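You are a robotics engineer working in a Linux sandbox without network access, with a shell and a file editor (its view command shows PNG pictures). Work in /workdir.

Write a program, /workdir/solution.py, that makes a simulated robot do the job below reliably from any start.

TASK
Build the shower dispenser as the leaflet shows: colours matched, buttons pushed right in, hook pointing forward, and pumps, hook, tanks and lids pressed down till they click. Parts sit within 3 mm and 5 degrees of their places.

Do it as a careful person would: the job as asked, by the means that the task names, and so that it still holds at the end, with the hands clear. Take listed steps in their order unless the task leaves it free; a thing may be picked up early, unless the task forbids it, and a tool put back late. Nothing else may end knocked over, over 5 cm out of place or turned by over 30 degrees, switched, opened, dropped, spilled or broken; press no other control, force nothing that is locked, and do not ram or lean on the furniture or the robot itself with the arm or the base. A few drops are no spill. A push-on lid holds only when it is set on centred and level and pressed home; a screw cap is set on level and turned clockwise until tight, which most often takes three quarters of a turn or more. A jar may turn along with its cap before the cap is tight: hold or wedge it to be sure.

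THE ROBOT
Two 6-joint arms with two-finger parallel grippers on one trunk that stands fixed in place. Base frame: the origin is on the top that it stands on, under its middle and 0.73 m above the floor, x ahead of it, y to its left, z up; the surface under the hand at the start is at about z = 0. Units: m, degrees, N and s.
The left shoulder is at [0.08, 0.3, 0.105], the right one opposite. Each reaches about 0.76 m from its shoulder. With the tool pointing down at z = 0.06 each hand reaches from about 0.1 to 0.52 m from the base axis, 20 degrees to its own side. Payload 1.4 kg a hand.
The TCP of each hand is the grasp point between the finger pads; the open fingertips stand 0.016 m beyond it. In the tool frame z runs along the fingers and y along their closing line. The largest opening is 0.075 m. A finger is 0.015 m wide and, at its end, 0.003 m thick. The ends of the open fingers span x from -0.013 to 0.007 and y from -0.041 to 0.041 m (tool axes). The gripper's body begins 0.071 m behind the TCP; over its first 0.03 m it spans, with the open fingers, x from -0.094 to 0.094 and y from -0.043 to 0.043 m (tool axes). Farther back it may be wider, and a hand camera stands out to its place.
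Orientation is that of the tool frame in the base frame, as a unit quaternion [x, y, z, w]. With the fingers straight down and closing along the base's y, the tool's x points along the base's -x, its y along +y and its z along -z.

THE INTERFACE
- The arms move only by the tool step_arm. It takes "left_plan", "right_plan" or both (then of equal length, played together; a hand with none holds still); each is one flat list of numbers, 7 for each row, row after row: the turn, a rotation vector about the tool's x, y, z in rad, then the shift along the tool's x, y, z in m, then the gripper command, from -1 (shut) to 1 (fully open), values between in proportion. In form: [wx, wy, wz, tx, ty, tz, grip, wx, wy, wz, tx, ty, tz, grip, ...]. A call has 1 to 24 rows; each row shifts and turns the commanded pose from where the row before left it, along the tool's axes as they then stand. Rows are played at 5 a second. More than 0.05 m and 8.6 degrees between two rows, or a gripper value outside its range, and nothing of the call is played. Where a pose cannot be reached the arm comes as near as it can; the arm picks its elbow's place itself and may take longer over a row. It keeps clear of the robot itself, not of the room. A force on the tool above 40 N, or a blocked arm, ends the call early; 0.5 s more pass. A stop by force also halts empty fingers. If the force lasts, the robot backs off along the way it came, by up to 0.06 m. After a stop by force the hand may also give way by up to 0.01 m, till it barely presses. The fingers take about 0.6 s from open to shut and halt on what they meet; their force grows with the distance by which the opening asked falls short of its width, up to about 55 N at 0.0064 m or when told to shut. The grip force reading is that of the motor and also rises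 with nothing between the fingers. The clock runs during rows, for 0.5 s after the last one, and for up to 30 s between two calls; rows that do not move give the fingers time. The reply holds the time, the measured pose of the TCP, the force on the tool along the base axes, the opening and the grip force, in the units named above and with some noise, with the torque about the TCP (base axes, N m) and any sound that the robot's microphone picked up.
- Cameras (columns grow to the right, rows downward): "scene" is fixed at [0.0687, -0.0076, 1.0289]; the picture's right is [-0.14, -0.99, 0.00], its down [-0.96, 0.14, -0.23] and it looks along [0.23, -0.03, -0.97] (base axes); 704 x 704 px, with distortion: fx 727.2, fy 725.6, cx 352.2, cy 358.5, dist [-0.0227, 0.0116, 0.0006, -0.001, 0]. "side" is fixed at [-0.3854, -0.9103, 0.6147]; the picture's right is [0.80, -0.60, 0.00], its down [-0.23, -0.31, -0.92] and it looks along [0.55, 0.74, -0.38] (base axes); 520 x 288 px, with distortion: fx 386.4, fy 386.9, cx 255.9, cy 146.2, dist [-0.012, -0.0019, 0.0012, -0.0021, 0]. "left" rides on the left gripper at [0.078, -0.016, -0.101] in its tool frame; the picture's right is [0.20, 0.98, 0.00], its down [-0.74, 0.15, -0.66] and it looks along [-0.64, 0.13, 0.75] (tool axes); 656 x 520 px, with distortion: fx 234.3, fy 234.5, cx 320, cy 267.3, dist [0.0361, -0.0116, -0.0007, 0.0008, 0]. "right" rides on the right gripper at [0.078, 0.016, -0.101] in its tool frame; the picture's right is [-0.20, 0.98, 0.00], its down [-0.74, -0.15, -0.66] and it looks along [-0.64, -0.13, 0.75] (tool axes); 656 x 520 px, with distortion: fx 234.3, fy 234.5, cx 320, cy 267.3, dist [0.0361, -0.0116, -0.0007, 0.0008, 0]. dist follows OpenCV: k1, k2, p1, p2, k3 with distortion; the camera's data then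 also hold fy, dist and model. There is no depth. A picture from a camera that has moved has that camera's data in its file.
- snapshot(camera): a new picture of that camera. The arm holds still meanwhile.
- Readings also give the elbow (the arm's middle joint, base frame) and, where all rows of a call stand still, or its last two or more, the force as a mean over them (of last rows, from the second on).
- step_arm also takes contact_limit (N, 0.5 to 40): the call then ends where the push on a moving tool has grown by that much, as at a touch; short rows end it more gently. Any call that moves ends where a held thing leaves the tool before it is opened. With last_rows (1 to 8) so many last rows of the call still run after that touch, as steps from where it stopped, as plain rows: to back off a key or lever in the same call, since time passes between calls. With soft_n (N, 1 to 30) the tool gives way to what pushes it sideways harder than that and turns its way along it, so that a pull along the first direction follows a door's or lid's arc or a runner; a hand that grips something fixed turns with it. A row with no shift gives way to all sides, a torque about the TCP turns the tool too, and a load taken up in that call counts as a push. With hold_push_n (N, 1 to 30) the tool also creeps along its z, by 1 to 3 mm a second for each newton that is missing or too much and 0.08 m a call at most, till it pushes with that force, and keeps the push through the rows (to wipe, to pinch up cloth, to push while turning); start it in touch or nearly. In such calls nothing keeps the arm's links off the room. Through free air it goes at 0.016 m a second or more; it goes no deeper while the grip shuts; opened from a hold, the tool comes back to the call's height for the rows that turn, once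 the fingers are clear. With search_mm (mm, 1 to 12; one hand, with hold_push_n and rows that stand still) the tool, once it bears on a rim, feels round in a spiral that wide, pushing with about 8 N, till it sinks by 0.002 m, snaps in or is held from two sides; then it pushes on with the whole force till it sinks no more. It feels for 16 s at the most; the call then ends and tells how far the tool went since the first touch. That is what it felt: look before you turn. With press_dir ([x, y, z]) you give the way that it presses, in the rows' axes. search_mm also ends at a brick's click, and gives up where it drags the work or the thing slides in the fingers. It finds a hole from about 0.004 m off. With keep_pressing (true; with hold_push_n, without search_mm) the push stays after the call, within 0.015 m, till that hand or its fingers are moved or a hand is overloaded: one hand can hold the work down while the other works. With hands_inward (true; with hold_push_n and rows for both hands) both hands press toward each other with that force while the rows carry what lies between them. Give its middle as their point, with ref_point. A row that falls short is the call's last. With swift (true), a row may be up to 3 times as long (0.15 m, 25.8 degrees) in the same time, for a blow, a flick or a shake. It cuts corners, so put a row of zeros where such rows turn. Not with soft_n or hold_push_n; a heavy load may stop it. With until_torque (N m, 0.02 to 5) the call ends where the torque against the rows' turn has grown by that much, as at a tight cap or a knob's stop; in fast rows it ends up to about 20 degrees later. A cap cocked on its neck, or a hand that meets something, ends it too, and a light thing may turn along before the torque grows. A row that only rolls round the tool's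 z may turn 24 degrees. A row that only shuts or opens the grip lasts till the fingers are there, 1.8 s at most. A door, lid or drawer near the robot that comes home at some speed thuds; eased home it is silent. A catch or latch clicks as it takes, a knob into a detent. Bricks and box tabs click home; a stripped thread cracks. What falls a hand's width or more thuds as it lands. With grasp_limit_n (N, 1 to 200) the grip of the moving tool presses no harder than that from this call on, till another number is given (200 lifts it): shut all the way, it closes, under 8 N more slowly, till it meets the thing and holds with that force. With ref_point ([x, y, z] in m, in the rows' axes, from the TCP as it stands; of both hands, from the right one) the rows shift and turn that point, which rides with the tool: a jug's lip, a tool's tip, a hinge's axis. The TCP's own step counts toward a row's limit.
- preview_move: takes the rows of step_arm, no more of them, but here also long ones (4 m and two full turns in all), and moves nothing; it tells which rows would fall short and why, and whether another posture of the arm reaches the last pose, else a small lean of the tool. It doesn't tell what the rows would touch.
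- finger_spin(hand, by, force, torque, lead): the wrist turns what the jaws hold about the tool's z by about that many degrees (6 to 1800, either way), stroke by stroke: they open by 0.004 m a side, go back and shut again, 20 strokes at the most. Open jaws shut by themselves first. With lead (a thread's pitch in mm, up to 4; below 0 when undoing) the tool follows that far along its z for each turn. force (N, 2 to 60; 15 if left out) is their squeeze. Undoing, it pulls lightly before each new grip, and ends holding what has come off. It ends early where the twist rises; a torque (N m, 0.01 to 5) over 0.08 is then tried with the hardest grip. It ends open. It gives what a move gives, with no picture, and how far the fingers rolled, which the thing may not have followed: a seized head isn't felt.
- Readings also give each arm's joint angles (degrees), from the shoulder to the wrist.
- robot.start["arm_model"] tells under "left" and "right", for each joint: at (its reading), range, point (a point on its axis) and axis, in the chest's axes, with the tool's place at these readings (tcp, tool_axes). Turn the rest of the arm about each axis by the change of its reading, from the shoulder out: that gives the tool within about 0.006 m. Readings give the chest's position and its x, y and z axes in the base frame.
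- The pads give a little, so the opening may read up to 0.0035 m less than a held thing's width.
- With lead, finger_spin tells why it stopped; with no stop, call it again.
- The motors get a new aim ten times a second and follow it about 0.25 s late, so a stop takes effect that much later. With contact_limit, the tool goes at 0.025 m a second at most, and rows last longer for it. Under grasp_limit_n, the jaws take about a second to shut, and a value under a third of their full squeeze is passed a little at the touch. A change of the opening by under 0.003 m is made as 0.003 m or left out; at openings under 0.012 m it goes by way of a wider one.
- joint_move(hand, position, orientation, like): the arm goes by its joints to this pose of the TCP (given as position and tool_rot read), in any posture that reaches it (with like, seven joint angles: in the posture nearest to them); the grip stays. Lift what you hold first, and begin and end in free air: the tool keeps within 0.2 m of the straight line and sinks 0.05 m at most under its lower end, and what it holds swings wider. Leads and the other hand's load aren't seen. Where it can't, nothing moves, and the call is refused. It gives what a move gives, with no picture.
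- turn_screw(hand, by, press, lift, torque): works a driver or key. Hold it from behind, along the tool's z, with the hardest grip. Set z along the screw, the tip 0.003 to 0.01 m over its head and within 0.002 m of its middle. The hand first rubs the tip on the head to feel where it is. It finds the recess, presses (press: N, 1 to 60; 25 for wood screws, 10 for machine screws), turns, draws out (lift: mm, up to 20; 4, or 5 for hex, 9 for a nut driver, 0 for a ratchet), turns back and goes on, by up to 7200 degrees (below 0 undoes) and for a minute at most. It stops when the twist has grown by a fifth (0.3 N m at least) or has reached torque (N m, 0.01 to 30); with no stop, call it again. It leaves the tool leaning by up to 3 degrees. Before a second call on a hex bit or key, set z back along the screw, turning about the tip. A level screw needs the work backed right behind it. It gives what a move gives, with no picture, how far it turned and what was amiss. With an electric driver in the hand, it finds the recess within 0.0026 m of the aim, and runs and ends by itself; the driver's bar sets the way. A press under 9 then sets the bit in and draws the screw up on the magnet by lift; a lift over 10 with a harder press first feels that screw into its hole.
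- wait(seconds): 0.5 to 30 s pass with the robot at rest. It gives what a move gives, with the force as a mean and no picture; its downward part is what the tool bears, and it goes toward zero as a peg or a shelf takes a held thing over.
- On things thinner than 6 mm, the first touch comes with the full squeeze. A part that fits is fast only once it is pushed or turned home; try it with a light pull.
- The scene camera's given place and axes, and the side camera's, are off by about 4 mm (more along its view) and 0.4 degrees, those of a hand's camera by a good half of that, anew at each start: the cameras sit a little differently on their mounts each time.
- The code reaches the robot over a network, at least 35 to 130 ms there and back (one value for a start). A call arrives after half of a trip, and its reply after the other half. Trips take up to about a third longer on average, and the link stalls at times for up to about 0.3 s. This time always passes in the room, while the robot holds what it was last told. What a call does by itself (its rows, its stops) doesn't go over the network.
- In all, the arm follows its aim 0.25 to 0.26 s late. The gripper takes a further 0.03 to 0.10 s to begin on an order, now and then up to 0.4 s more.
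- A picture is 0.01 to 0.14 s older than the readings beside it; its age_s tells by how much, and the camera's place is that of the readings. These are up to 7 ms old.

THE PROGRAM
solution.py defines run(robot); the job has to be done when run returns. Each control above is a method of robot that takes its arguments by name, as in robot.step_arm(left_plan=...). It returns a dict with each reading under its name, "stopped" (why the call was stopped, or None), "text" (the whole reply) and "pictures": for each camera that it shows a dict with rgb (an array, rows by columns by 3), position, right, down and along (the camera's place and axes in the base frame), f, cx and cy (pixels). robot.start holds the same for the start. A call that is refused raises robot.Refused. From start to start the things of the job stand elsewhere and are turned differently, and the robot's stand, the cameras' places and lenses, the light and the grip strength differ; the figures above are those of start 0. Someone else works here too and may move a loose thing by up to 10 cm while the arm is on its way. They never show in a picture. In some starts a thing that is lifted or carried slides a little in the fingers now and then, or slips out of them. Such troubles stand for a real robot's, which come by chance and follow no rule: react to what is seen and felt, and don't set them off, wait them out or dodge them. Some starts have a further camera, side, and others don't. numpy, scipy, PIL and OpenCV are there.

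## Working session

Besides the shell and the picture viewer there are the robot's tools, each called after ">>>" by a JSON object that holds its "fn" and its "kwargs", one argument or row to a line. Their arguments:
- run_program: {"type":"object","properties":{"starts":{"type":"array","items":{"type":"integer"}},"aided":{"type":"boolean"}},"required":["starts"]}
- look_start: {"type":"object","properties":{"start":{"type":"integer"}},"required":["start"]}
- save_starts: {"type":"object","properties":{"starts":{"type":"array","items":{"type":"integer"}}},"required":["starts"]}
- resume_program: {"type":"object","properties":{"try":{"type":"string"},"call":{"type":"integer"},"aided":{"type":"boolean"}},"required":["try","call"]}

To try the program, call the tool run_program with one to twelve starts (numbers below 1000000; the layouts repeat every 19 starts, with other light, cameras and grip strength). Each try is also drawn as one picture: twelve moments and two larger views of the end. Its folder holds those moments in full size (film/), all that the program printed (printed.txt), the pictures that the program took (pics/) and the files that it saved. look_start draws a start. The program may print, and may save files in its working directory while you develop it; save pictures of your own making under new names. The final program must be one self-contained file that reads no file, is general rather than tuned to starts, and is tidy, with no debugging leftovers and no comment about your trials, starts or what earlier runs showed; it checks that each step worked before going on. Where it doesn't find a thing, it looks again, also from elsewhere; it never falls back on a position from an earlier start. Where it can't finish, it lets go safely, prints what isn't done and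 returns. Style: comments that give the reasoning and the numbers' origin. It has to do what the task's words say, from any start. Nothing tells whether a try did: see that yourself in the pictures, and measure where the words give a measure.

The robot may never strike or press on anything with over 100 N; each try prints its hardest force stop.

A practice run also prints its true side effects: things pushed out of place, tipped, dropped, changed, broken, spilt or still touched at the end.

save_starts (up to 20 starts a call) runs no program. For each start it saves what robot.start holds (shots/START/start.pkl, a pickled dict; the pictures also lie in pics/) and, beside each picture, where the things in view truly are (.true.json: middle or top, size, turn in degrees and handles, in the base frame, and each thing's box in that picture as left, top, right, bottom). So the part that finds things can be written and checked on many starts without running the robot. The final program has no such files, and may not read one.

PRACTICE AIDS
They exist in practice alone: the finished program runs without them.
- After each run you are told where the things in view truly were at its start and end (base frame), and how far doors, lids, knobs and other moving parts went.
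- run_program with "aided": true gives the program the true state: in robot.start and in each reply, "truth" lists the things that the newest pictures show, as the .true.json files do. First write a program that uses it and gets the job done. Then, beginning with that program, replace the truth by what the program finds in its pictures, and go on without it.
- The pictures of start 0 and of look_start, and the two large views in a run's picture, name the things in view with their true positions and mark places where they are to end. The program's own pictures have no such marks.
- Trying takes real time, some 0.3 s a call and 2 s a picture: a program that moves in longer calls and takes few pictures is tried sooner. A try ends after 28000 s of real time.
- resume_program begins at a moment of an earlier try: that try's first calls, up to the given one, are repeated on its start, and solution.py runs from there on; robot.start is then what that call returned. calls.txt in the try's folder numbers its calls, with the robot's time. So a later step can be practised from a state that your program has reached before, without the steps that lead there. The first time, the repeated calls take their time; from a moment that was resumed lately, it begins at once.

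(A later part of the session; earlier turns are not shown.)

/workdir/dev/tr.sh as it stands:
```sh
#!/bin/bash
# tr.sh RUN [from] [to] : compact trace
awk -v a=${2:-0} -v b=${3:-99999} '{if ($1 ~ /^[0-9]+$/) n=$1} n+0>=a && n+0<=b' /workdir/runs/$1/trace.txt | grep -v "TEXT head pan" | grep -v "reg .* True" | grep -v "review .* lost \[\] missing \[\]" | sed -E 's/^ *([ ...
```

>>> {"fn": "run_program", "kwargs": {
  "starts": [58,80,68,61,81,85,86,87,88,89,90,91],
  "aided": true
}}

```text
start 58: the program ran to its end; ended at 1637 s after 692 calls; force stops 0; side effects: none; picture: runs/024_start58/film.png
truly, at the start (base frame, m): blue push button middle [0.226, -0.324, 0.023], turned -95.0 degrees; pink push button middle [0.218, 0.113, 0.023], turned -90.0 degrees; green push button middle [0.252, 0.262, 0.023], turned -32.0 degrees; pump unit middle [0.415, -0.134, 0.024], turned -130.0 degrees; blue shampoo tank middle [0.42, -0.199, 0.039], turned -2.0 degrees; blue tank lid middle [0.322, 0.28, 0.021], turned -90.0 degrees; pump unit middle [0.406, -0.08, 0.024], turned -160.0 degrees; pink conditioner tank middle [0.455, 0.279, 0.039], turned -35.0 degrees; pink tank lid middle [0.352, -0.407, 0.016], turned -162.0 degrees; pump unit middle [0.488, -0.26, 0.012], turned 54.0 degrees; green body wash tank middle [0.393, 0.173, 0.039], turned 174.0 degrees; green tank lid middle [0.308, -0.319, 0.021], turned 180.0 degrees; flannel hook middle [0.277, -0.196, 0.02], turned -80.0 degrees; small yellow t-shirt middle [0.407, 0.479, 0.028], its own corners (two of the hem, then the upper outer ends) [[0.344, 0.497, 0.002], [0.373, 0.41, 0.002], [0.403, 0.383, 0.001], [0.363, 0.561, 0.001]], the middle of its top edge [0.507, 0.458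, 0.002], 20% lying open; dispenser body middle [0.318, -0.038, 0.057], turned -90.0 degrees; brown work board middle [0.322, -0.025, 0.01], turned -90.0 degrees
truly, at the end (base frame, m): blue push button middle [0.28, 0.039, 0.037], turned 90.0 degrees; pink push button middle [0.28, -0.025, 0.037], turned -90.0 degrees; green push button middle [0.281, -0.088, 0.037], turned -90.0 degrees; pump unit middle [0.326, -0.089, 0.055], turned 177.0 degrees; blue shampoo tank middle [0.325, 0.039, 0.11], turned 91.0 degrees; blue tank lid middle [0.325, 0.039, 0.16], turned -90.0 degrees; pump unit middle [0.325, 0.039, 0.055], turned -139.0 degrees; pink conditioner tank middle [0.325, -0.025, 0.11], turned -90.0 degrees; pink tank lid middle [0.325, -0.025, 0.16], turned 0.0 degrees; green body wash tank middle [0.326, -0.089, 0.11], turned -90.0 degrees; green tank lid middle [0.326, -0.089, 0.16], turned 0.0 degrees; flannel hook middle [0.31, -0.135, 0.062], turned -90.0 degrees
Setback: the right arm is held up.
Setback: the right arm is held up.
Setback: the blue tank is not where it was.
All parts are in their places.

start 80: the program ran to its end; ended at 1742 s after 803 calls; force stops 0; side effects: none; picture: runs/024_start80/film.png
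truly, at the start (base frame, m): blue push button middle [0.237, -0.235, 0.023], turned -90.0 degrees; pink push button middle [0.237, 0.148, 0.023], turned 145.0 degrees; green push button middle [0.223, 0.231, 0.023], turned 12.0 degrees; pump unit middle [0.343, 0.172, 0.024], turned -130.0 degrees; blue shampoo tank middle [0.412, -0.175, 0.06], turned -90.0 degrees; blue tank lid middle [0.322, 0.33, 0.021], turned -90.0 degrees; pump unit middle [0.472, 0.328, 0.018], turned 26.0 degrees; pink conditioner tank middle [0.406, 0.328, 0.039], turned -82.0 degrees; pink tank lid middle [0.439, -0.302, 0.021], turned -179.0 degrees; pump unit middle [0.462, -0.115, 0.024], turned -93.0 degrees; green body wash tank middle [0.446, 0.207, 0.039], turned 9.0 degrees; green tank lid middle [0.33, -0.272, 0.021], turned -78.0 degrees; flannel hook middle [0.267, -0.168, 0.02], turned -72.0 degrees; small yellow t-shirt middle [0.407, 0.529, 0.028], its own corners (two of the hem, then the upper outer ends) [[0.344, 0.547, 0.002], [0.373, 0.46, 0.002], [0.403, 0.433, 0.001], [0.363, 0.611, 0.001]], the middle of its top edge [0.507, 0.508, 0.002], 20% lying open; brown work board middle [0.322, 0.025, 0.01], turned -90.0 degrees; dispenser body middle [0.318, 0.012, 0.057], turned -90.0 degrees
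truly, at the end (base frame, m): blue push button middle [0.28, 0.09, 0.037], turned -90.0 degrees; pink push button middle [0.28, 0.025, 0.037], turned 90.0 degrees; green push button middle [0.28, -0.038, 0.037], turned -90.0 degrees; pump unit middle [0.325, 0.025, 0.055], turned 170.0 degrees; blue shampoo tank middle [0.325, 0.089, 0.11], turned -90.0 degrees; blue tank lid middle [0.325, 0.089, 0.16], turned 90.0 degrees; pump unit middle [0.325, -0.039, 0.055], turned -156.0 degrees; pink conditioner tank middle [0.325, 0.025, 0.11], turned 90.0 degrees; pink tank lid middle [0.325, 0.025, 0.16], turned -90.0 degrees; pump unit middle [0.325, 0.089, 0.055], turned -101.0 degrees; green body wash tank middle [0.325, -0.039, 0.11], turned -90.0 degrees; green tank lid middle [0.325, -0.039, 0.16], turned 90.0 degrees; flannel hook middle [0.309, -0.085, 0.062], turned -90.0 degrees
Setback: the hook does not go into its seat.
All parts are in their places.

start 68: the program ran to its end; ended at 1537 s after 661 calls; force stops 0; side effects: none; picture: runs/024_start68/film.png
truly, at the start (base frame, m): blue push button middle [0.164, -0.175, 0.023], turned -57.0 degrees; pink push button middle [0.157, 0.204, 0.023], turned 168.0 degrees; green push button middle [0.146, 0.36, 0.023], turned 170.0 degrees; pump unit middle [0.332, 0.011, 0.024], turned -76.0 degrees; blue shampoo tank middle [0.332, -0.11, 0.039], turned 9.0 degrees; blue tank lid middle [0.272, 0.38, 0.021], turned -90.0 degrees; pump unit middle [0.452, 0.314, 0.012], turned 19.0 degrees; pink conditioner tank middle [0.357, 0.322, 0.039], turned 141.0 degrees; pink tank lid middle [0.332, -0.279, 0.021], turned -6.0 degrees; pump unit middle [0.478, -0.211, 0.012],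 turned 54.0 degrees; green body wash tank middle [0.366, 0.216, 0.039], turned -96.0 degrees; green tank lid middle [0.272, -0.2, 0.021], turned -90.0 degrees; flannel hook middle [0.184, -0.115, 0.036], turned -90.0 degrees; dispenser leaflet middle [0.542, 0.061, 0.133], turned -92.0 degrees; dispenser body middle [0.268, 0.062, 0.057], turned -90.0 degrees; brown work board middle [0.272, 0.075, 0.01], turned -90.0 degrees
truly, at the end (base frame, m): blue push button middle [0.23, 0.139, 0.037], turned 90.0 degrees; pink push button middle [0.23, 0.075, 0.037], turned 90.0 degrees; green push button middle [0.23, 0.011, 0.037], turned -90.0 degrees; pump unit middle [0.275, 0.075, 0.055], turned 52.0 degrees; blue shampoo tank middle [0.275, 0.139, 0.11], turned 90.0 degrees; blue tank lid middle [0.275, 0.139, 0.16], turned 90.0 degrees; pump unit middle [0.275, 0.139, 0.055], turned 173.0 degrees; pink conditioner tank middle [0.275, 0.075, 0.11], turned -179.0 degrees; pink tank lid middle [0.275, 0.075, 0.16], turned 90.0 degrees; pump unit middle [0.275, 0.011, 0.055], turned -170.0 degrees; green body wash tank middle [0.275, 0.011, 0.11], turned -90.0 degrees; green tank lid middle [0.275, 0.011, 0.16], turned 180.0 degrees; flannel hook middle [0.259, -0.035, 0.062], turned -90.0 degrees; small yellow t-shirt middle [0.357, 0.579, 0.028], its own corners (two of the hem, then the upper outer ends) [[0.294, 0.597, 0.002], [0.323, 0.51, 0.002], [0.353, 0.483, 0.001], [0.313, 0.661, 0.001]], the middle of its top edge [0.457, 0.558, 0.002], 20% lying open
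All parts are in their places.

start 61: the program ran to its end; ended at 1311 s after 579 calls; force stops 0; side effects: none; picture: runs/024_start61/film.png
truly, at the start (base frame, m): blue push button middle [0.237, -0.235, 0.023], turned -90.0 degrees; pink push button middle [0.237, 0.148, 0.023], turned 145.0 degrees; green push button middle [0.223, 0.231, 0.023], turned 12.0 degrees; pump unit middle [0.343, 0.172, 0.024], turned -130.0 degrees; blue shampoo tank middle [0.412, -0.175, 0.06], turned -90.0 degrees; blue tank lid middle [0.322, 0.33, 0.021], turned -90.0 degrees; pump unit middle [0.472, 0.328, 0.018], turned 26.0 degrees; pink conditioner tank middle [0.406, 0.328, 0.039], turned -82.0 degrees; pink tank lid middle [0.439, -0.302, 0.021], turned -179.0 degrees; pump unit middle [0.462, -0.115, 0.024], turned -93.0 degrees; green body wash tank middle [0.446, 0.207, 0.039], turned 9.0 degrees; green tank lid middle [0.33, -0.272, 0.021], turned -78.0 degrees; flannel hook middle [0.267, -0.168, 0.02], turned -72.0 degrees; small yellow t-shirt middle [0.407, 0.529, 0.028], its own corners (two of the hem, then the upper outer ends) [[0.344, 0.547, 0.002], [0.373, 0.46, 0.002], [0.403, 0.433, 0.001], [0.363, 0.611, 0.001]], the middle of its top edge [0.507, 0.508, 0.002], 20% lying open; brown work board middle [0.322, 0.025, 0.01], turned -90.0 degrees; dispenser body middle [0.318, 0.012, 0.057], turned -90.0 degrees
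truly, at the end (base frame, m): blue push button middle [0.28, 0.089, 0.037], turned -90.0 degrees; pink push button middle [0.28, 0.025, 0.037], turned 90.0 degrees; green push button middle [0.28, -0.038, 0.037], turned -90.0 degrees; pump unit middle [0.325, 0.026, 0.055], turned 173.0 degrees; blue shampoo tank middle [0.325, 0.09, 0.11], turned -90.0 degrees; blue tank lid middle [0.325, 0.09, 0.16], turned 90.0 degrees; pump unit middle [0.325, -0.038, 0.055], turned -169.0 degrees; pink conditioner tank middle [0.325, 0.026, 0.11], turned 90.0 degrees; pink tank lid middle [0.325, 0.026, 0.16], turned -90.0 degrees; pump unit middle [0.325, 0.09, 0.055], turned -87.0 degrees; green body wash tank middle [0.325, -0.038, 0.11], turned -90.0 degrees; green tank lid middle [0.325, -0.038, 0.16], turned 90.0 degrees; flannel hook middle [0.309, -0.085, 0.062], turned -90.0 degrees
All parts are in their places.

start 81: the program ran to its end; ended at 828 s after 327 calls; force stops 0; side effects: none; picture: runs/024_start81/film.png
truly, at the start (base frame, m): blue push button middle [0.186, -0.42, 0.023], turned -8.0 degrees; pink push button middle [0.227, 0.078, 0.023], turned 151.0 degrees; green push button middle [0.237, 0.185, 0.023], turned -90.0 degrees; pump unit middle [0.474, 0.017, 0.018], turned 42.0 degrees; blue shampoo tank middle [0.401, -0.286, 0.039], turned -94.0 degrees; blue tank lid middle [0.309, 0.22, 0.021], turned 88.0 degrees; pump unit middle [0.438, -0.135, 0.024], turned -129.0 degrees; pink conditioner tank middle [0.434, 0.187, 0.039], turned -82.0 degrees; pink tank lid middle [0.398, -0.418, 0.021], turned 116.0 degrees; pump unit middle [0.322, -0.265, 0.035], turned -90.0 degrees; green body wash tank middle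 [0.412, 0.105, 0.06], turned -90.0 degrees; green tank lid middle [0.322, -0.35, 0.021], turned -90.0 degrees; flannel hook middle [0.276, -0.257, 0.02], turned 73.0 degrees; small yellow t-shirt middle [0.407, 0.429, 0.028], its own corners (two of the hem, then the upper outer ends) [[0.344, 0.447, 0.002], [0.373, 0.36, 0.002], [0.403, 0.333, 0.001], [0.363, 0.511, 0.001]], the middle of its top edge [0.507, 0.408, 0.002], 20% lying open; dispenser body middle [0.318, -0.088, 0.057], turned -90.0 degrees; brown work board middle [0.322, -0.075, 0.01], turned -90.0 degrees
truly, at the end (base frame, m): blue push button middle [0.293, -0.283, 0.023], turned -91.0 degrees; pink push button middle [0.227, 0.078, 0.023], turned 151.0 degrees; green push button middle [0.237, 0.185, 0.023], turned -90.0 degrees; pump unit middle [0.474, 0.018, 0.017], turned 38.0 degrees; blue shampoo tank middle [0.409, -0.291, 0.039], turned 36.0 degrees; blue tank lid middle [0.309, 0.22, 0.021], turned 88.0 degrees; pump unit middle [0.325, -0.011, 0.055], turned -154.0 degrees; pink conditioner tank middle [0.434, 0.187, 0.039], turned 40.0 degrees; pink tank lid middle [0.398, -0.418, 0.021], turned 116.0 degrees; pump unit middle [0.325, -0.075, 0.055], turned -50.0 degrees; green body wash tank middle [0.307, 0.121, 0.06], turned -120.0 degrees; green tank lid middle [0.322, -0.35, 0.021], turned -90.0 degrees; flannel hook middle [0.238, -0.304, 0.02], turned 14.0 degrees
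Setback: the pump is not where it was.
failed <run_path>.Trouble: the pump does not go home
Not done: pump, blue button, pink button, green button, hook, blue tank, pink tank, green tank, blue lid, pink lid, green lid.

start 85: the program ran to its end; ended at 1693 s after 729 calls; force stops 0; side effects: none; picture: runs/024_start85/film.png
truly, at the start (base frame, m): blue push button middle [0.173, -0.226, 0.023], turned 159.0 degrees; pink push button middle [0.221, 0.253, 0.023], turned 29.0 degrees; green push button middle [0.172, 0.327, 0.023], turned 121.0 degrees; pump unit middle [0.34, 0.186, 0.024], turned -88.0 degrees; blue shampoo tank middle [0.381, -0.113, 0.039], turned 2.0 degrees; blue tank lid middle [0.272, 0.38, 0.021], turned -90.0 degrees; pump unit middle [0.436, 0.32, 0.012], turned -43.0 degrees; pink conditioner tank middle [0.362, 0.355, 0.06], turned -90.0 degrees; pink tank lid middle [0.37, -0.281, 0.021], turned -18.0 degrees; pump unit middle [0.307, -0.115, 0.024], turned 52.0 degrees; green body wash tank middle [0.288, 0.308, 0.039], turned 173.0 degrees; green tank lid middle [0.265, -0.255, 0.021], turned -5.0 degrees; flannel hook middle [0.19, -0.091, 0.02], turned -38.0 degrees; dispenser leaflet middle [0.545, 0.074, 0.133], turned -89.0 degrees; brown work board middle [0.272, 0.075, 0.01], turned -90.0 degrees; dispenser body middle [0.268, 0.062, 0.057], turned -90.0 degrees
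truly, at the end (base frame, m): blue push button middle [0.23, 0.138, 0.037], turned -90.0 degrees; pink push button middle [0.23, 0.074, 0.037], turned -90.0 degrees; green push button middle [0.23, 0.011, 0.037], turned -90.0 degrees; pump unit middle [0.275, 0.075, 0.055], turned -158.0 degrees; blue shampoo tank middle [0.275, 0.139, 0.11], turned 90.0 degrees; blue tank lid middle [0.275, 0.139, 0.16], turned 91.0 degrees; pump unit middle [0.275, 0.011, 0.055], turned 169.0 degrees; pink conditioner tank middle [0.275, 0.075, 0.11], turned -90.0 degrees; pink tank lid middle [0.275, 0.075, 0.16], turned 90.0 degrees; pump unit middle [0.275, 0.139, 0.055], turned -152.0 degrees; green body wash tank middle [0.275, 0.011, 0.11], turned -90.0 degrees; green tank lid middle [0.275, 0.011, 0.16], turned -90.0 degrees; flannel hook middle [0.259, -0.036, 0.062], turned -90.0 degrees; small yellow t-shirt middle [0.357, 0.579, 0.028], its own corners (two of the hem, then the upper outer ends) [[0.294, 0.597, 0.002], [0.323, 0.51, 0.002], [0.353, 0.483, 0.001], [0.313, 0.661, 0.001]], the middle of its top edge [0.457, 0.558, 0.002], 20% lying open
All parts are in their places.

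start 86: the program ran to its end; ended at 1501 s after 669 calls; force stops 0; side effects: none; picture: runs/024_start86/film.png
truly, at the start (base frame, m): blue push button middle [0.198, -0.425, 0.023], turned 169.0 degrees; pink push button middle [0.237, 0.105, 0.023], turned -90.0 degrees; green push button middle [0.224, 0.166, 0.023], turned -161.0 degrees; pump unit middle [0.293, 0.158, 0.024], turned 110.0 degrees; blue shampoo tank middle [0.431, -0.262, 0.039], turned -57.0 degrees; blue tank lid middle [0.322, 0.23, 0.021], turned -90.0 degrees; pump unit middle [0.424, -0.125, 0.024], turned 118.0 degrees; pink conditioner tank middle [0.426, 0.151, 0.039], turned 2.0 degrees; pink tank lid middle [0.445, -0.407, 0.021], turned 92.0 degrees; pump unit middle [0.353, -0.338, 0.024], turned -155.0 degrees; green body wash tank middle [0.413, 0.069, 0.039], turned 64.0 degrees; green tank lid middle [0.316, -0.439, 0.02], turned -115.0 degrees; flannel hook middle [0.256, -0.341, 0.02], turned -102.0 degrees; small yellow t-shirt middle [0.407, 0.429, 0.028], its own corners (two of the hem, then the upper outer ends) [[0.344, 0.447, 0.002], [0.373, 0.36, 0.002], [0.403, 0.333, 0.001], [0.363, 0.511, 0.001]], the middle of its top edge [0.507, 0.408, 0.002], 20% lying open; dispenser body middle [0.318, -0.088, 0.057], turned -90.0 degrees; brown work board middle [0.322, -0.075, 0.01], turned -90.0 degrees
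truly, at the end (base frame, m): blue push button middle [0.28, -0.011, 0.037], turned -90.0 degrees; pink push button middle [0.28, -0.075, 0.037], turned -90.0 degrees; green push button middle [0.28, -0.139, 0.037], turned 90.0 degrees; pump unit middle [0.325, -0.011, 0.055], turned 153.0 degrees; blue shampoo tank middle [0.325, -0.011, 0.11], turned 90.0 degrees; blue tank lid middle [0.325, -0.011, 0.16], turned -180.0 degrees; pump unit middle [0.325, -0.075, 0.055], turned 156.0 degrees; pink conditioner tank middle [0.325, -0.075, 0.11], turned -180.0 degrees; pink tank lid middle [0.325, -0.075, 0.16], turned -180.0 degrees; pump unit middle [0.325, -0.139, 0.055], turned 142.0 degrees; green body wash tank middle [0.325, -0.139, 0.11], turned 89.0 degrees; green tank lid middle [0.325, -0.139, 0.16], turned 88.0 degrees; flannel hook middle [0.309, -0.186, 0.062], turned -89.0 degrees
All parts are in their places.

start 87: the program ran to its end; ended at 1842 s after 822 calls; force stops 0; side effects: none; picture: runs/024_start87/film.png
truly, at the start (base frame, m): blue push button middle [0.164, -0.175, 0.023], turned -57.0 degrees; pink push button middle [0.157, 0.204, 0.023], turned 168.0 degrees; green push button middle [0.146, 0.36, 0.023], turned 170.0 degrees; pump unit middle [0.332, 0.011, 0.024], turned -76.0 degrees; blue shampoo tank middle [0.332, -0.11, 0.039], turned 9.0 degrees; blue tank lid middle [0.272, 0.38, 0.021], turned -90.0 degrees; pump unit middle [0.452, 0.314, 0.012], turned 19.0 degrees; pink conditioner tank middle [0.357, 0.322, 0.039], turned 141.0 degrees; pink tank lid middle [0.332, -0.279, 0.021], turned -6.0 degrees; pump unit middle [0.478, -0.211, 0.012], turned 54.0 degrees; green body wash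 tank middle [0.366, 0.216, 0.039], turned -96.0 degrees; green tank lid middle [0.272, -0.2, 0.021], turned -90.0 degrees; flannel hook middle [0.184, -0.115, 0.036], turned -90.0 degrees; dispenser leaflet middle [0.542, 0.061, 0.133], turned -92.0 degrees; dispenser body middle [0.268, 0.062, 0.057], turned -90.0 degrees; brown work board middle [0.272, 0.075, 0.01], turned -90.0 degrees
truly, at the end (base frame, m): blue push button middle [0.23, 0.139, 0.037], turned 90.0 degrees; pink push button middle [0.23, 0.075, 0.037], turned 90.0 degrees; green push button middle [0.23, 0.012, 0.037], turned -90.0 degrees; pump unit middle [0.275, 0.076, 0.055], turned 25.0 degrees; blue shampoo tank middle [0.275, 0.14, 0.11], turned 90.0 degrees; blue tank lid middle [0.275, 0.14, 0.16], turned 90.0 degrees; pump unit middle [0.275, 0.14, 0.055], turned -162.0 degrees; pink conditioner tank middle [0.275, 0.076, 0.11], turned -179.0 degrees; pink tank lid middle [0.275, 0.076, 0.16], turned 90.0 degrees; pump unit middle [0.275, 0.012, 0.055], turned -175.0 degrees; green body wash tank middle [0.275, 0.012, 0.11], turned -90.0 degrees; green tank lid middle [0.275, 0.012, 0.16], turned 180.0 degrees; flannel hook middle [0.259, -0.035, 0.062], turned -90.0 degrees; small yellow t-shirt middle [0.357, 0.579, 0.028], its own corners (two of the hem, then the upper outer ends) [[0.294, 0.597, 0.002], [0.323, 0.51, 0.002], [0.353, 0.483, 0.001], [0.313, 0.661, 0.001]], the middle of its top edge [0.457, 0.558, 0.002], 20% lying open
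Setback: the hook does not go into its seat.
All parts are in their places.

start 88: the program ran to its end; ended at 1548 s after 667 calls; force stops 0; side effects: none; picture: runs/024_start88/film.png
truly, at the start (base frame, m): blue push button middle [0.288, -0.363, 0.023], turned -170.0 degrees; pink push button middle [0.271, 0.116, 0.023], turned -60.0 degrees; green push button middle [0.195, 0.258, 0.023], turned -41.0 degrees; pump unit middle [0.418, -0.132, 0.024], turned -134.0 degrees; blue shampoo tank middle [0.337, -0.199, 0.039], turned 164.0 degrees; blue tank lid middle [0.322, 0.28, 0.021], turned -90.0 degrees; pump unit middle [0.362, 0.147, 0.024], turned 107.0 degrees; pink conditioner tank middle [0.431, 0.287, 0.039], turned -104.0 degrees; pink tank lid middle [0.412, -0.325, 0.021], turned -90.0 degrees; pump unit middle [0.42, -0.381, 0.024], turned -128.0 degrees; green body wash tank middle [0.432, 0.123, 0.039], turned 40.0 degrees; green tank lid middle [0.322, -0.3, 0.021], turned -90.0 degrees; flannel hook middle [0.227, -0.28, 0.02], turned 149.0 degrees; small yellow t-shirt middle [0.407, 0.479, 0.028], its own corners (two of the hem, then the upper outer ends) [[0.344, 0.497, 0.002], [0.373, 0.41, 0.002], [0.403, 0.383, 0.001], [0.363, 0.561, 0.001]], the middle of its top edge [0.507, 0.458, 0.002], 20% lying open; dispenser body middle [0.318, -0.038, 0.057], turned -90.0 degrees; brown work board middle [0.322, -0.025, 0.01], turned -90.0 degrees
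truly, at the end (base frame, m): blue push button middle [0.28, 0.039, 0.037], turned 90.0 degrees; pink push button middle [0.28, -0.025, 0.037], turned -90.0 degrees; green push button middle [0.28, -0.088, 0.037], turned -90.0 degrees; pump unit middle [0.325, -0.025, 0.055], turned -157.0 degrees; blue shampoo tank middle [0.325, 0.039, 0.11], turned 90.0 degrees; blue tank lid middle [0.325, 0.039, 0.16], turned -180.0 degrees; pump unit middle [0.325, -0.089, 0.055], turned 143.0 degrees; pink conditioner tank middle [0.325, -0.025, 0.11], turned 90.0 degrees; pink tank lid middle [0.325, -0.025, 0.16], turned 0.0 degrees; pump unit middle [0.325, 0.039, 0.055], turned 172.0 degrees; green body wash tank middle [0.325, -0.089, 0.11], turned -90.0 degrees; green tank lid middle [0.325, -0.089, 0.16], turned -90.0 degrees; flannel hook middle [0.31, -0.135, 0.062], turned -90.0 degrees
Setback: the green button has shifted in the fingers.
All parts are in their places.

start 89: the program ran to its end; ended at 1633 s after 704 calls; force stops 0; side effects: none; picture: runs/024_start89/film.png
truly, at the start (base frame, m): blue push button middle [0.248, -0.262, 0.023], turned -100.0 degrees; pink push button middle [0.26, 0.244, 0.023], turned 77.0 degrees; green push button middle [0.2, 0.3, 0.023], turned -159.0 degrees; pump unit middle [0.54, 0.398, 0.012], turned 32.0 degrees; blue shampoo tank middle [0.4, -0.204, 0.039], turned 81.0 degrees; blue tank lid middle [0.303, 0.334, 0.021], turned -19.0 degrees; pump unit middle [0.412, 0.251, 0.024], turned 176.0 degrees; pink conditioner tank middle [0.412, 0.305, 0.06], turned -90.0 degrees; pink tank lid middle [0.419, -0.32, 0.021], turned -93.0 degrees; pump unit middle [0.434, -0.114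, 0.024], turned 144.0 degrees; green body wash tank middle [0.406, 0.178, 0.039], turned 157.0 degrees; green tank lid middle [0.326, -0.321, 0.021], turned 63.0 degrees; flannel hook middle [0.234, -0.165, 0.036], turned -90.0 degrees; small yellow t-shirt middle [0.407, 0.529, 0.028], its own corners (two of the hem, then the upper outer ends) [[0.344, 0.547, 0.002], [0.373, 0.46, 0.002], [0.403, 0.433, 0.001], [0.363, 0.611, 0.001]], the middle of its top edge [0.507, 0.508, 0.002], 20% lying open; brown work board middle [0.322, 0.025, 0.01], turned -90.0 degrees; dispenser body middle [0.317, 0.012, 0.057], turned -90.0 degrees
truly, at the end (base frame, m): blue push button middle [0.281, 0.089, 0.037], turned 90.0 degrees; pink push button middle [0.28, 0.024, 0.037], turned 90.0 degrees; green push button middle [0.28, -0.04, 0.037], turned 90.0 degrees; pump unit middle [0.326, 0.025, 0.055], turned 69.0 degrees; blue shampoo tank middle [0.326, 0.089, 0.11], turned 90.0 degrees; blue tank lid middle [0.326, 0.089, 0.16], turned -180.0 degrees; pump unit middle [0.326, 0.089, 0.055], turned -154.0 degrees; pink conditioner tank middle [0.326, 0.025, 0.11], turned -90.0 degrees; pink tank lid middle [0.326, 0.025, 0.16], turned 0.0 degrees; pump unit middle [0.325, -0.039, 0.055], turned -179.0 degrees; green body wash tank middle [0.325, -0.039, 0.11], turned -90.0 degrees; green tank lid middle [0.325, -0.039, 0.16], turned 1.0 degrees; flannel hook middle [0.31, -0.086, 0.062], turned -90.0 degrees
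Setback: the green button has shifted in the fingers.
All parts are in their places.

start 90: the program ran to its end; ended at 1522 s after 647 calls; force stops 0; side effects: none; picture: runs/024_start90/film.png
truly, at the start (base frame, m): blue push button middle [0.175, -0.229, 0.023], turned 20.0 degrees; pink push button middle [0.221, 0.249, 0.023], turned -119.0 degrees; green push button middle [0.156, 0.361, 0.023], turned 118.0 degrees; pump unit middle [0.407, -0.008, 0.024], turned 140.0 degrees; blue shampoo tank middle [0.305, -0.093, 0.039], turned 4.0 degrees; blue tank lid middle [0.272, 0.38, 0.021], turned -90.0 degrees; pump unit middle [0.342, 0.116, 0.024], turned 150.0 degrees; pink conditioner tank middle [0.392, 0.397, 0.039], turned -14.0 degrees; pink tank lid middle [0.378, -0.29, 0.02], turned -57.0 degrees; pump unit middle [0.095, 0.038, 0.012], turned 166.0 degrees; green body wash tank middle [0.39, 0.242, 0.039], turned -1.0 degrees; green tank lid middle [0.278, -0.233, 0.021], turned 83.0 degrees; flannel hook middle [0.178, -0.09, 0.02], turned 141.0 degrees; dispenser leaflet middle [0.542, 0.075, 0.133], turned -90.0 degrees; brown work board middle [0.272, 0.075, 0.01], turned -90.0 degrees; dispenser body middle [0.268, 0.062, 0.057], turned -90.0 degrees
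truly, at the end (base frame, m): blue push button middle [0.229, 0.139, 0.037], turned 90.0 degrees; pink push button middle [0.229, 0.075, 0.037], turned 90.0 degrees; green push button middle [0.229, 0.011, 0.037], turned -90.0 degrees; pump unit middle [0.274, 0.139, 0.055], turned -173.0 degrees; blue shampoo tank middle [0.274, 0.139, 0.11], turned 89.0 degrees; blue tank lid middle [0.274, 0.139, 0.16], turned 90.0 degrees; pump unit middle [0.274, 0.011, 0.055], turned -157.0 degrees; pink conditioner tank middle [0.274, 0.075, 0.11], turned 180.0 degrees; pink tank lid middle [0.274, 0.075, 0.16], turned 90.0 degrees; pump unit middle [0.274, 0.075, 0.055], turned 44.0 degrees; green body wash tank middle [0.274, 0.011, 0.11], turned -90.0 degrees; green tank lid middle [0.274, 0.011, 0.16], turned 0.0 degrees; flannel hook middle [0.259, -0.036, 0.062], turned -90.0 degrees; small yellow t-shirt middle [0.357, 0.579, 0.028], its own corners (two of the hem, then the upper outer ends) [[0.294, 0.597, 0.002], [0.323, 0.51, 0.002], [0.353, 0.483, 0.001], [0.313, 0.661, 0.001]], the middle of its top edge [0.457, 0.558, 0.002], 20% lying open
All parts are in their places.

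start 91: the program ran to its end; ended at 1533 s after 681 calls; force stops 0; side effects: none; picture: runs/024_start91/film.png
truly, at the start (base frame, m): blue push button middle [0.238, -0.326, 0.023], turned -46.0 degrees; pink push button middle [0.22, 0.22, 0.023], turned 1.0 degrees; green push button middle [0.224, 0.291, 0.023], turned 43.0 degrees; pump unit middle [0.32, 0.176, 0.024], turned 90.0 degrees; blue shampoo tank middle [0.441, -0.185, 0.039], turned 2.0 degrees; blue tank lid middle [0.328, 0.32, 0.021], turned 56.0 degrees; pump unit middle [0.501, 0.327, 0.012], turned -63.0 degrees; pink conditioner tank middle [0.412, 0.305, 0.06], turned -90.0 degrees; pink tank lid middle [0.424, -0.342, 0.019], turned -115.0 degrees; pump unit middle [0.37, -0.136, 0.024], turned -102.0 degrees; green body wash tank middle [0.401, 0.194, 0.039], turned -174.0 degrees; green tank lid middle [0.319, -0.32, 0.021], turned -82.0 degrees; flannel hook middle [0.296, -0.216, 0.02], turned 178.0 degrees; small yellow t-shirt middle [0.407, 0.529, 0.028], its own corners (two of the hem, then the upper outer ends) [[0.344, 0.547, 0.002], [0.373, 0.46, 0.002], [0.403, 0.433, 0.001], [0.363, 0.611, 0.001]], the middle of its top edge [0.507, 0.508, 0.002], 20% lying open; brown work board middle [0.322, 0.025, 0.01], turned -90.0 degrees; dispenser body middle [0.317, 0.012, 0.057], turned -90.0 degrees
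truly, at the end (base frame, m): blue push button middle [0.28, 0.089, 0.037], turned -90.0 degrees; pink push button middle [0.28, 0.026, 0.037], turned 90.0 degrees; green push button middle [0.28, -0.039, 0.037], turned -90.0 degrees; pump unit middle [0.325, 0.089, 0.055], turned -130.0 degrees; blue shampoo tank middle [0.325, 0.089, 0.11], turned -180.0 degrees; blue tank lid middle [0.325, 0.089, 0.16], turned -90.0 degrees; pump unit middle [0.325, 0.025, 0.055], turned 141.0 degrees; pink conditioner tank middle [0.325, 0.025, 0.11], turned 180.0 degrees; pink tank lid middle [0.325, 0.025, 0.16], turned 0.0 degrees; pump unit middle [0.325, -0.039, 0.055], turned -176.0 degrees; green body wash tank middle [0.325, -0.039, 0.11], turned -90.0 degrees; green tank lid middle [0.325, -0.039, 0.16], turned -1.0 degrees; flannel hook middle [0.309, -0.085, 0.062], turned -90.0 degrees
Setback: the right arm is held up.
All parts are in their places.
```

```bash
cd /workdir/dev; ./tr.sh 024_start81 | grep -E "ADVANCE|pick|TROUBLE|HOME|SHOVE|unblock|place|look_at|review" | head -120
```

```text
38 ADVANCE ['pump', 'pump', 'pump']
39 pick pump [158 105 17] up[-0.97 0.1 0.2] cost inf left lean 96 w24 true [156 105 18] tilt 77 yaw 42.0, est-true [1.8 -0.3 -0.6]
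39 pick pump [121 -48 24] up[-1 -0 0] cost 3.6 right lean 0 w24 true [120 -47 24] tilt 90 yaw -129.0, est-true [0.5 -0.6 -0.2]
39 pick pump [-160 -289 12] up[-1 -0 0] cost 8.2 right lean 20 w24 true [4 -177 35] tilt 0 yaw -90.0, est-true [-163.8 -112.5 -23.2]
39 pick pump [121 -48 24] up[-1 -0 0] cost 3.6 right lean 0 w24 true [120 -47 24] tilt 90 yaw -129.0, est-true [0.5 -0.6 -0.2]
42 pick pump [120 -48 24] up[-1 -0 0] cost 2.9 right lean 0 w24 true [120 -47 24] tilt 90 yaw -129.0, est-true [0.4 -0.7 -0.1]
48 place stage [-100 0 24] up[-1 0 0] lean 0
55 pick pump [-100 0 24] up[-1 0 0] cost 1.6 left lean 50 w24 true [-101 1 24] tilt 90 yaw 59.0, est-true [1 -1 -0.2]
60 pick pump [-99 -1 24] up[-1 0 0] cost 1.0 left lean 50 w24 true [-101 1 24] tilt 90 yaw 59.0, est-true [1.6 -1.6 0.2]
66 place SEAT10 [8 77 75] up[0 0 1] lean 40
77 ADVANCE ['pump', 'pump', 'pump']
86 HOME pump true [7 77 55] tilt 0 yaw -154.0, est-true [0.5 0 0]
86 ADVANCE ['pump', 'pump']
89 pick pump [158 105 17] up[-0.97 0.1 0.2] cost inf left lean 96 w24 true [156 105 18] tilt 76 yaw 42.0, est-true [1.8 -0.3 -0.6]
89 pick pump [-160 -289 12] up[-1 -0 0] cost 8.3 right lean 20 w24 true [4 -177 35] tilt 0 yaw -90.0, est-true [-163.8 -112.5 -23.2]
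89 unblock pump 8.3
89 pick pump [-160 -289 12] up[-1 -0 0] cost 8.3 right lean 20 w24 true [4 -177 35] tilt 0 yaw -90.0, est-true [-163.8 -112.5 -23.2]
89 pick pump [-160 -289 12] up[-1 -0 0] cost 5.5 right lean 15 w24 true [4 -177 35] tilt 0 yaw -90.0, est-true [-163.8 -112.5 -23.2]
89 pick blue button [-132 -331 26] up[-0.02 -0.33 0.94] cost 2.2 right lean 27 w36 true [-132 -332 23] tilt 0 yaw -9.0, est-true [-0.1 0.6 2.8]
89 pick blue button [-132 -331 26] up[-0.02 -0.33 0.94] cost 2.2 right lean 27 w36 true [-132 -332 23] tilt 0 yaw -9.0, est-true [-0.1 0.6 2.8]
91 review True lost ['pump'] missing []
91 pick blue button [-131 -333 23] up[0 -0.14 0.99] cost 1.4 right lean 8 w36 true [-132 -332 23] tilt 0 yaw -9.0, est-true [1.2 -0.7 0]
93 review True lost ['pump'] missing []
93 pick blue button [-131 -333 23] up[-0 -0.01 1] cost 0.8 right lean 1 w36 true [-132 -332 23] tilt 0 yaw -9.0, est-true [0.8 -1.1 -0.2]
99 place stage [20 -190 23] up[0 0 1] lean 0
106 ADVANCE ['pump', 'pump']
109 pick pump [158 105 17] up[-0.97 0.1 0.2] cost inf left lean 96 w24 true [156 106 18] tilt 76 yaw 42.0, est-true [1.8 -1.3 -0.6]
109 pick pump [-159 -288 18] up[-0.94 -0.17 0.29] cost 4.5 right lean 23 w24 true [5 -157 24] tilt 90 yaw -163.0, est-true [-163.8 -131.3 -6.5]
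109 pick pump [-159 -288 18] up[-0.94 -0.17 0.29] cost 4.5 right lean 23 w24 true [5 -157 24] tilt 90 yaw -163.0, est-true [-163.8 -131.3 -6.5]
112 review True lost ['pump'] missing []
112 TROUBLE the pump is not where it was 
112 ADVANCE ['pump', 'pump']
115 pick pump [158 105 17] up[-0.97 0.1 0.2] cost inf left lean 96 w24 true [156 106 18] tilt 76 yaw 42.0, est-true [1.8 -1.3 -0.6]
115 pick pump [5 -157 24] up[-1 0 0] cost 5.2 right lean 10 w24 true [5 -157 24] tilt 90 yaw -163.0, est-true [0.2 0.2 -0.2]
115 unblock pump 5.2
115 pick pump [5 -157 24] up[-1 0 0] cost 3.9 right lean 10 w24 true [5 -157 24] tilt 90 yaw -163.0, est-true [0.2 0.2 -0.2]
115 pick pump [5 -157 24] up[-1 0 0] cost 5.1 right lean 25 w46 true [5 -157 24] tilt 90 yaw -163.0, est-true [0.2 0.2 -0.2]
115 pick pump [5 -157 24] up[-1 0 0] cost 5.2 right lean 10 w24 true [5 -157 24] tilt 90 yaw -163.0, est-true [0.2 0.2 -0.2]
115 pick pump [5 -157 24] up[-1 0 0] cost 5.2 right lean 10 w24 true [5 -157 24] tilt 90 yaw -163.0, est-true [0.2 0.2 -0.2]
115 pick pump [5 -157 24] up[-1 0 0] cost 5.2 right lean 10 w24 true [5 -157 24] tilt 90 yaw -163.0, est-true [0.2 0.2 -0.2]
118 pick pump [6 -157 24] up[-1 0 0] cost 4.3 right lean 10 w24 true [5 -157 24] tilt 90 yaw -163.0, est-true [1.1 0.4 -0.1]
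124 place stage [-100 0 24] up[-1 0 0] lean 11
131 pick pump [-100 0 24] up[-1 0 0] cost 1.8 left lean 50 w24 true [-102 -2 24] tilt 90 yaw 30.0, est-true [2 2 -0.2]
137 pick pump [-100 -3 24] up[-1 0 0] cost 1.1 left lean 50 w24 true [-102 -2 24] tilt 90 yaw 30.0, est-true [1.6 -1.4 0.1]
142 place SEAT10 [8 13 75] up[0 0 1] lean 40
153 ADVANCE ['pump', 'pump']
166 HOME pump true [7 13 55] tilt 0 yaw -50.0, est-true [0.5 0 0]
166 ADVANCE ['pump']
169 pick pump [158 105 17] up[-0.97 0.1 0.2] cost inf left lean 96 w24 true [156 106 17] tilt 76 yaw 41.0, est-true [1.8 -1.3 0.4]
169 look_at [158 105 17]
173 ADVANCE ['pump']
176 pick pump [157 106 18] up[-0.97 0.11 0.22] cost inf left lean 96 w24 true [156 106 17] tilt 76 yaw 41.0, est-true [0.9 -0.1 0.7]
176 unblock pump inf
176 pick pump [157 106 18] up[-0.97 0.11 0.22] cost inf left lean 96 w24 true [156 106 17] tilt 76 yaw 41.0, est-true [0.9 -0.1 0.7]
176 pick hook [-45 -180 20] up[0 -1 0] cost 1.1 right lean 0 w24 true [-42 -169 20] tilt 90 yaw 74.0, est-true [0.4 0.8 -0.1]
176 pick pump [157 106 18] up[-0.97 0.11 0.22] cost inf left lean 96 w24 true [156 106 17] tilt 76 yaw 41.0, est-true [0.9 -0.1 0.7]
176 pick blue button [26 -194 23] up[-0 0 1] cost 1.4 right lean 20 w36 true [25 -195 23] tilt 0 yaw -151.0, est-true [0.6 0.8 0.1]
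176 pick pump [157 106 18] up[-0.97 0.11 0.22] cost 6.2 left lean 18 w24 true [156 106 17] tilt 76 yaw 41.0, est-true [0.9 -0.1 0.7]
176 pick green tank [95 194 59] up[0 0 1] cost 0.7 left lean 20 w54 true [94 193 60] tilt 0 yaw -90.0, est-true [1.4 0.7 -0.5]
176 pick green tank [95 194 59] up[0 0 1] cost 0.7 left lean 20 w54 true [94 193 60] tilt 0 yaw -90.0, est-true [1.4 0.7 -0.5]
179 pick green tank [95 194 59] up[0 -0 1] cost 0.1 left lean 20 w54 true [94 193 60] tilt 0 yaw -90.0, est-true [1.1 1.1 -0.9]
184 place stage [-10 210 59] up[0 0 1] lean 20
190 ADVANCE ['pump']
193 pick pump [157 108 17] up[-0.97 0.11 0.24] cost inf left lean 96 w24 true [156 106 17] tilt 76 yaw 41.0, est-true [1.3 1.9 -0.4]
193 look_at [157 108 17]
193 ADVANCE ['pump']
194 pick pump [157 108 17] up[-0.97 0.11 0.24] cost inf left lean 96 w24 true [156 106 17] tilt 76 yaw 41.0, est-true [1.3 1.9 -0.4]
194 unblock pump inf
194 pick pump [157 108 17] up[-0.97 0.11 0.24] cost inf left lean 96 w24 true [156 106 17] tilt 76 yaw 41.0, est-true [1.3 1.9 -0.4]
194 pick hook [-45 -180 20] up[0 -1 0] cost 1.1 right lean 0 w24 true [-42 -169 20] tilt 90 yaw 67.0, est-true [0.4 0.8 -0.1]
194 pick pump [157 108 17] up[-0.97 0.11 0.24] cost inf left lean 96 w24 true [156 106 17] tilt 76 yaw 41.0, est-true [1.3 1.9 -0.4]
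194 pick blue button [26 -194 23] up[-0 0 1] cost 1.4 right lean 20 w36 true [25 -195 23] tilt 0 yaw -151.0, est-true [0.6 0.8 0.1]
194 pick hook [-45 -180 20] up[0 -1 0] cost 1.1 right lean 0 w24 true [-42 -169 20] tilt 90 yaw 67.0, est-true [0.4 0.8 -0.1]
197 pick hook [-45 -181 20] up[-0 -1 0] cost 0.5 right lean 0 w24 true [-42 -169 20] tilt 90 yaw 67.0, est-true [0.4 0.5 0]
203 place stage [-90 -220 20] up[0 -1 0] lean 0
209 ADVANCE ['pump']
211 pick pump [157 108 17] up[-0.97 0.11 0.24] cost inf left lean 96 w24 true [156 106 17] tilt 76 yaw 41.0, est-true [1.3 1.9 -0.4]
211 look_at [157 108 17]
211 ADVANCE ['pump']
212 pick pump [157 108 17] up[-0.97 0.11 0.24] cost inf left lean 96 w24 true [156 106 17] tilt 76 yaw 41.0, est-true [1.3 1.9 -0.4]
212 unblock pump inf
212 pick pump [157 108 17] up[-0.97 0.11 0.24] cost inf left lean 96 w24 true [156 106 17] tilt 76 yaw 41.0, est-true [1.3 1.9 -0.4]
212 pick blue button [26 -194 23] up[-0 -0 1] cost 1.0 right lean 0 w36 true [25 -195 23] tilt 0 yaw -151.0, est-true [0.6 0.5 0]
212 pick blue button [26 -194 23] up[-0 -0 1] cost 1.0 right lean 0 w36 true [25 -195 23] tilt 0 yaw -151.0, est-true [0.6 0.5 0]
215 pick blue button [26 -194 23] up[0 0 1] cost 0.5 right lean 0 w36 true [25 -195 23] tilt 0 yaw -151.0, est-true [1 0.6 -0]
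220 place stage [-10 -190 23] up[0 0 1] lean 1
227 ADVANCE ['pump']
229 pick pump [157 108 17] up[-0.97 0.11 0.24] cost inf left lean 96 w24 true [156 106 17] tilt 76 yaw 41.0, est-true [1.3 1.9 -0.4]
229 look_at [157 108 17]
229 ADVANCE ['pump']
230 pick pump [157 108 17] up[-0.97 0.11 0.24] cost inf left lean 96 w24 true [156 106 17] tilt 76 yaw 41.0, est-true [1.3 1.9 -0.4]
230 unblock pump inf
230 pick pump [157 108 17] up[-0.97 0.11 0.24] cost inf left lean 96 w24 true [156 106 17] tilt 76 yaw 41.0, est-true [1.3 1.9 -0.4]
230 pick blue button [-10 -190 23] up[0 0 1] cost 0.7 right lean 0 w36 true [-10 -194 23] tilt 0 yaw -1.0, est-true [0 4 0]
230 pick blue button [-10 -190 23] up[0 0 1] cost 0.7 right lean 0 w36 true [-10 -194 23] tilt 0 yaw -1.0, est-true [0 4 0]
233 pick blue button [-74 -160 23] up[-0 0 1] cost 0.2 right lean 0 w36 true [-75 -160 23] tilt 0 yaw -4.0, est-true [0.9 0.5 0.1]
235 pick blue button [-74 -159 23] up[-0 0 1] cost 0.2 right lean 0 w36 true [-75 -160 23] tilt 0 yaw -4.0, est-true [0.7 0.6 0.2]
241 place stage [-20 -190 23] up[0 0 1] lean 1
247 ADVANCE ['pump']
250 pick pump [157 108 17] up[-0.97 0.11 0.24] cost inf left lean 96 w24 true [156 106 17] tilt 76 yaw 40.0, est-true [1.3 1.9 -0.4]
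250 look_at [157 108 17]
250 ADVANCE ['pump']
251 pick pump [157 108 17] up[-0.97 0.11 0.24] cost inf left lean 96 w24 true [156 106 17] tilt 76 yaw 40.0, est-true [1.3 1.9 -0.4]
251 unblock pump inf
251 pick pump [157 108 17] up[-0.97 0.11 0.24] cost inf left lean 96 w24 true [156 106 17] tilt 76 yaw 40.0, est-true [1.3 1.9 -0.4]
251 pick blue button [-20 -190 23] up[0 0 1] cost 0.7 right lean 0 w36 true [-23 -193 23] tilt 0 yaw 0.0, est-true [3 3 0]
251 pick blue button [-20 -190 23] up[0 0 1] cost 0.7 right lean 0 w36 true [-23 -193 23] tilt 0 yaw 0.0, est-true [3 3 0]
254 pick blue button [-23 -193 23] up[-0 -0 1] cost 0.1 right lean 0 w36 true [-23 -193 23] tilt 0 yaw 0.0, est-true [0.4 0.3 0.1]
260 place stage [-20 -190 23] up[0 0 1] lean 6
266 ADVANCE ['pump']
269 pick pump [157 108 17] up[-0.97 0.11 0.24] cost inf left lean 96 w24 true [156 106 17] tilt 76 yaw 40.0, est-true [1.3 1.9 -0.4]
269 look_at [157 108 17]
269 ADVANCE ['pump']
270 pick pump [157 108 17] up[-0.97 0.11 0.24] cost inf left lean 96 w24 true [156 106 17] tilt 76 yaw 40.0, est-true [1.3 1.9 -0.4]
270 unblock pump inf
270 pick pump [157 108 17] up[-0.97 0.11 0.24] cost inf left lean 96 w24 true [156 106 17] tilt 76 yaw 40.0, est-true [1.3 1.9 -0.4]
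270 pick blue button [-20 -190 23] up[0 0 1] cost 0.7 right lean 0 w36 true [-23 -193 23] tilt 0 yaw -1.0, est-true [3 3 0]
270 pick blue button [-20 -190 23] up[0 0 1] cost 0.7 right lean 0 w36 true [-23 -193 23] tilt 0 yaw -1.0, est-true [3 3 0]
273 pick blue button [-22 -193 23] up[-0 -0 1] cost 0.1 right lean 0 w36 true [-23 -193 23] tilt 0 yaw -1.0, est-true [1.3 0 0.1]
279 place stage [-20 -190 23] up[0 0 1] lean 5
```

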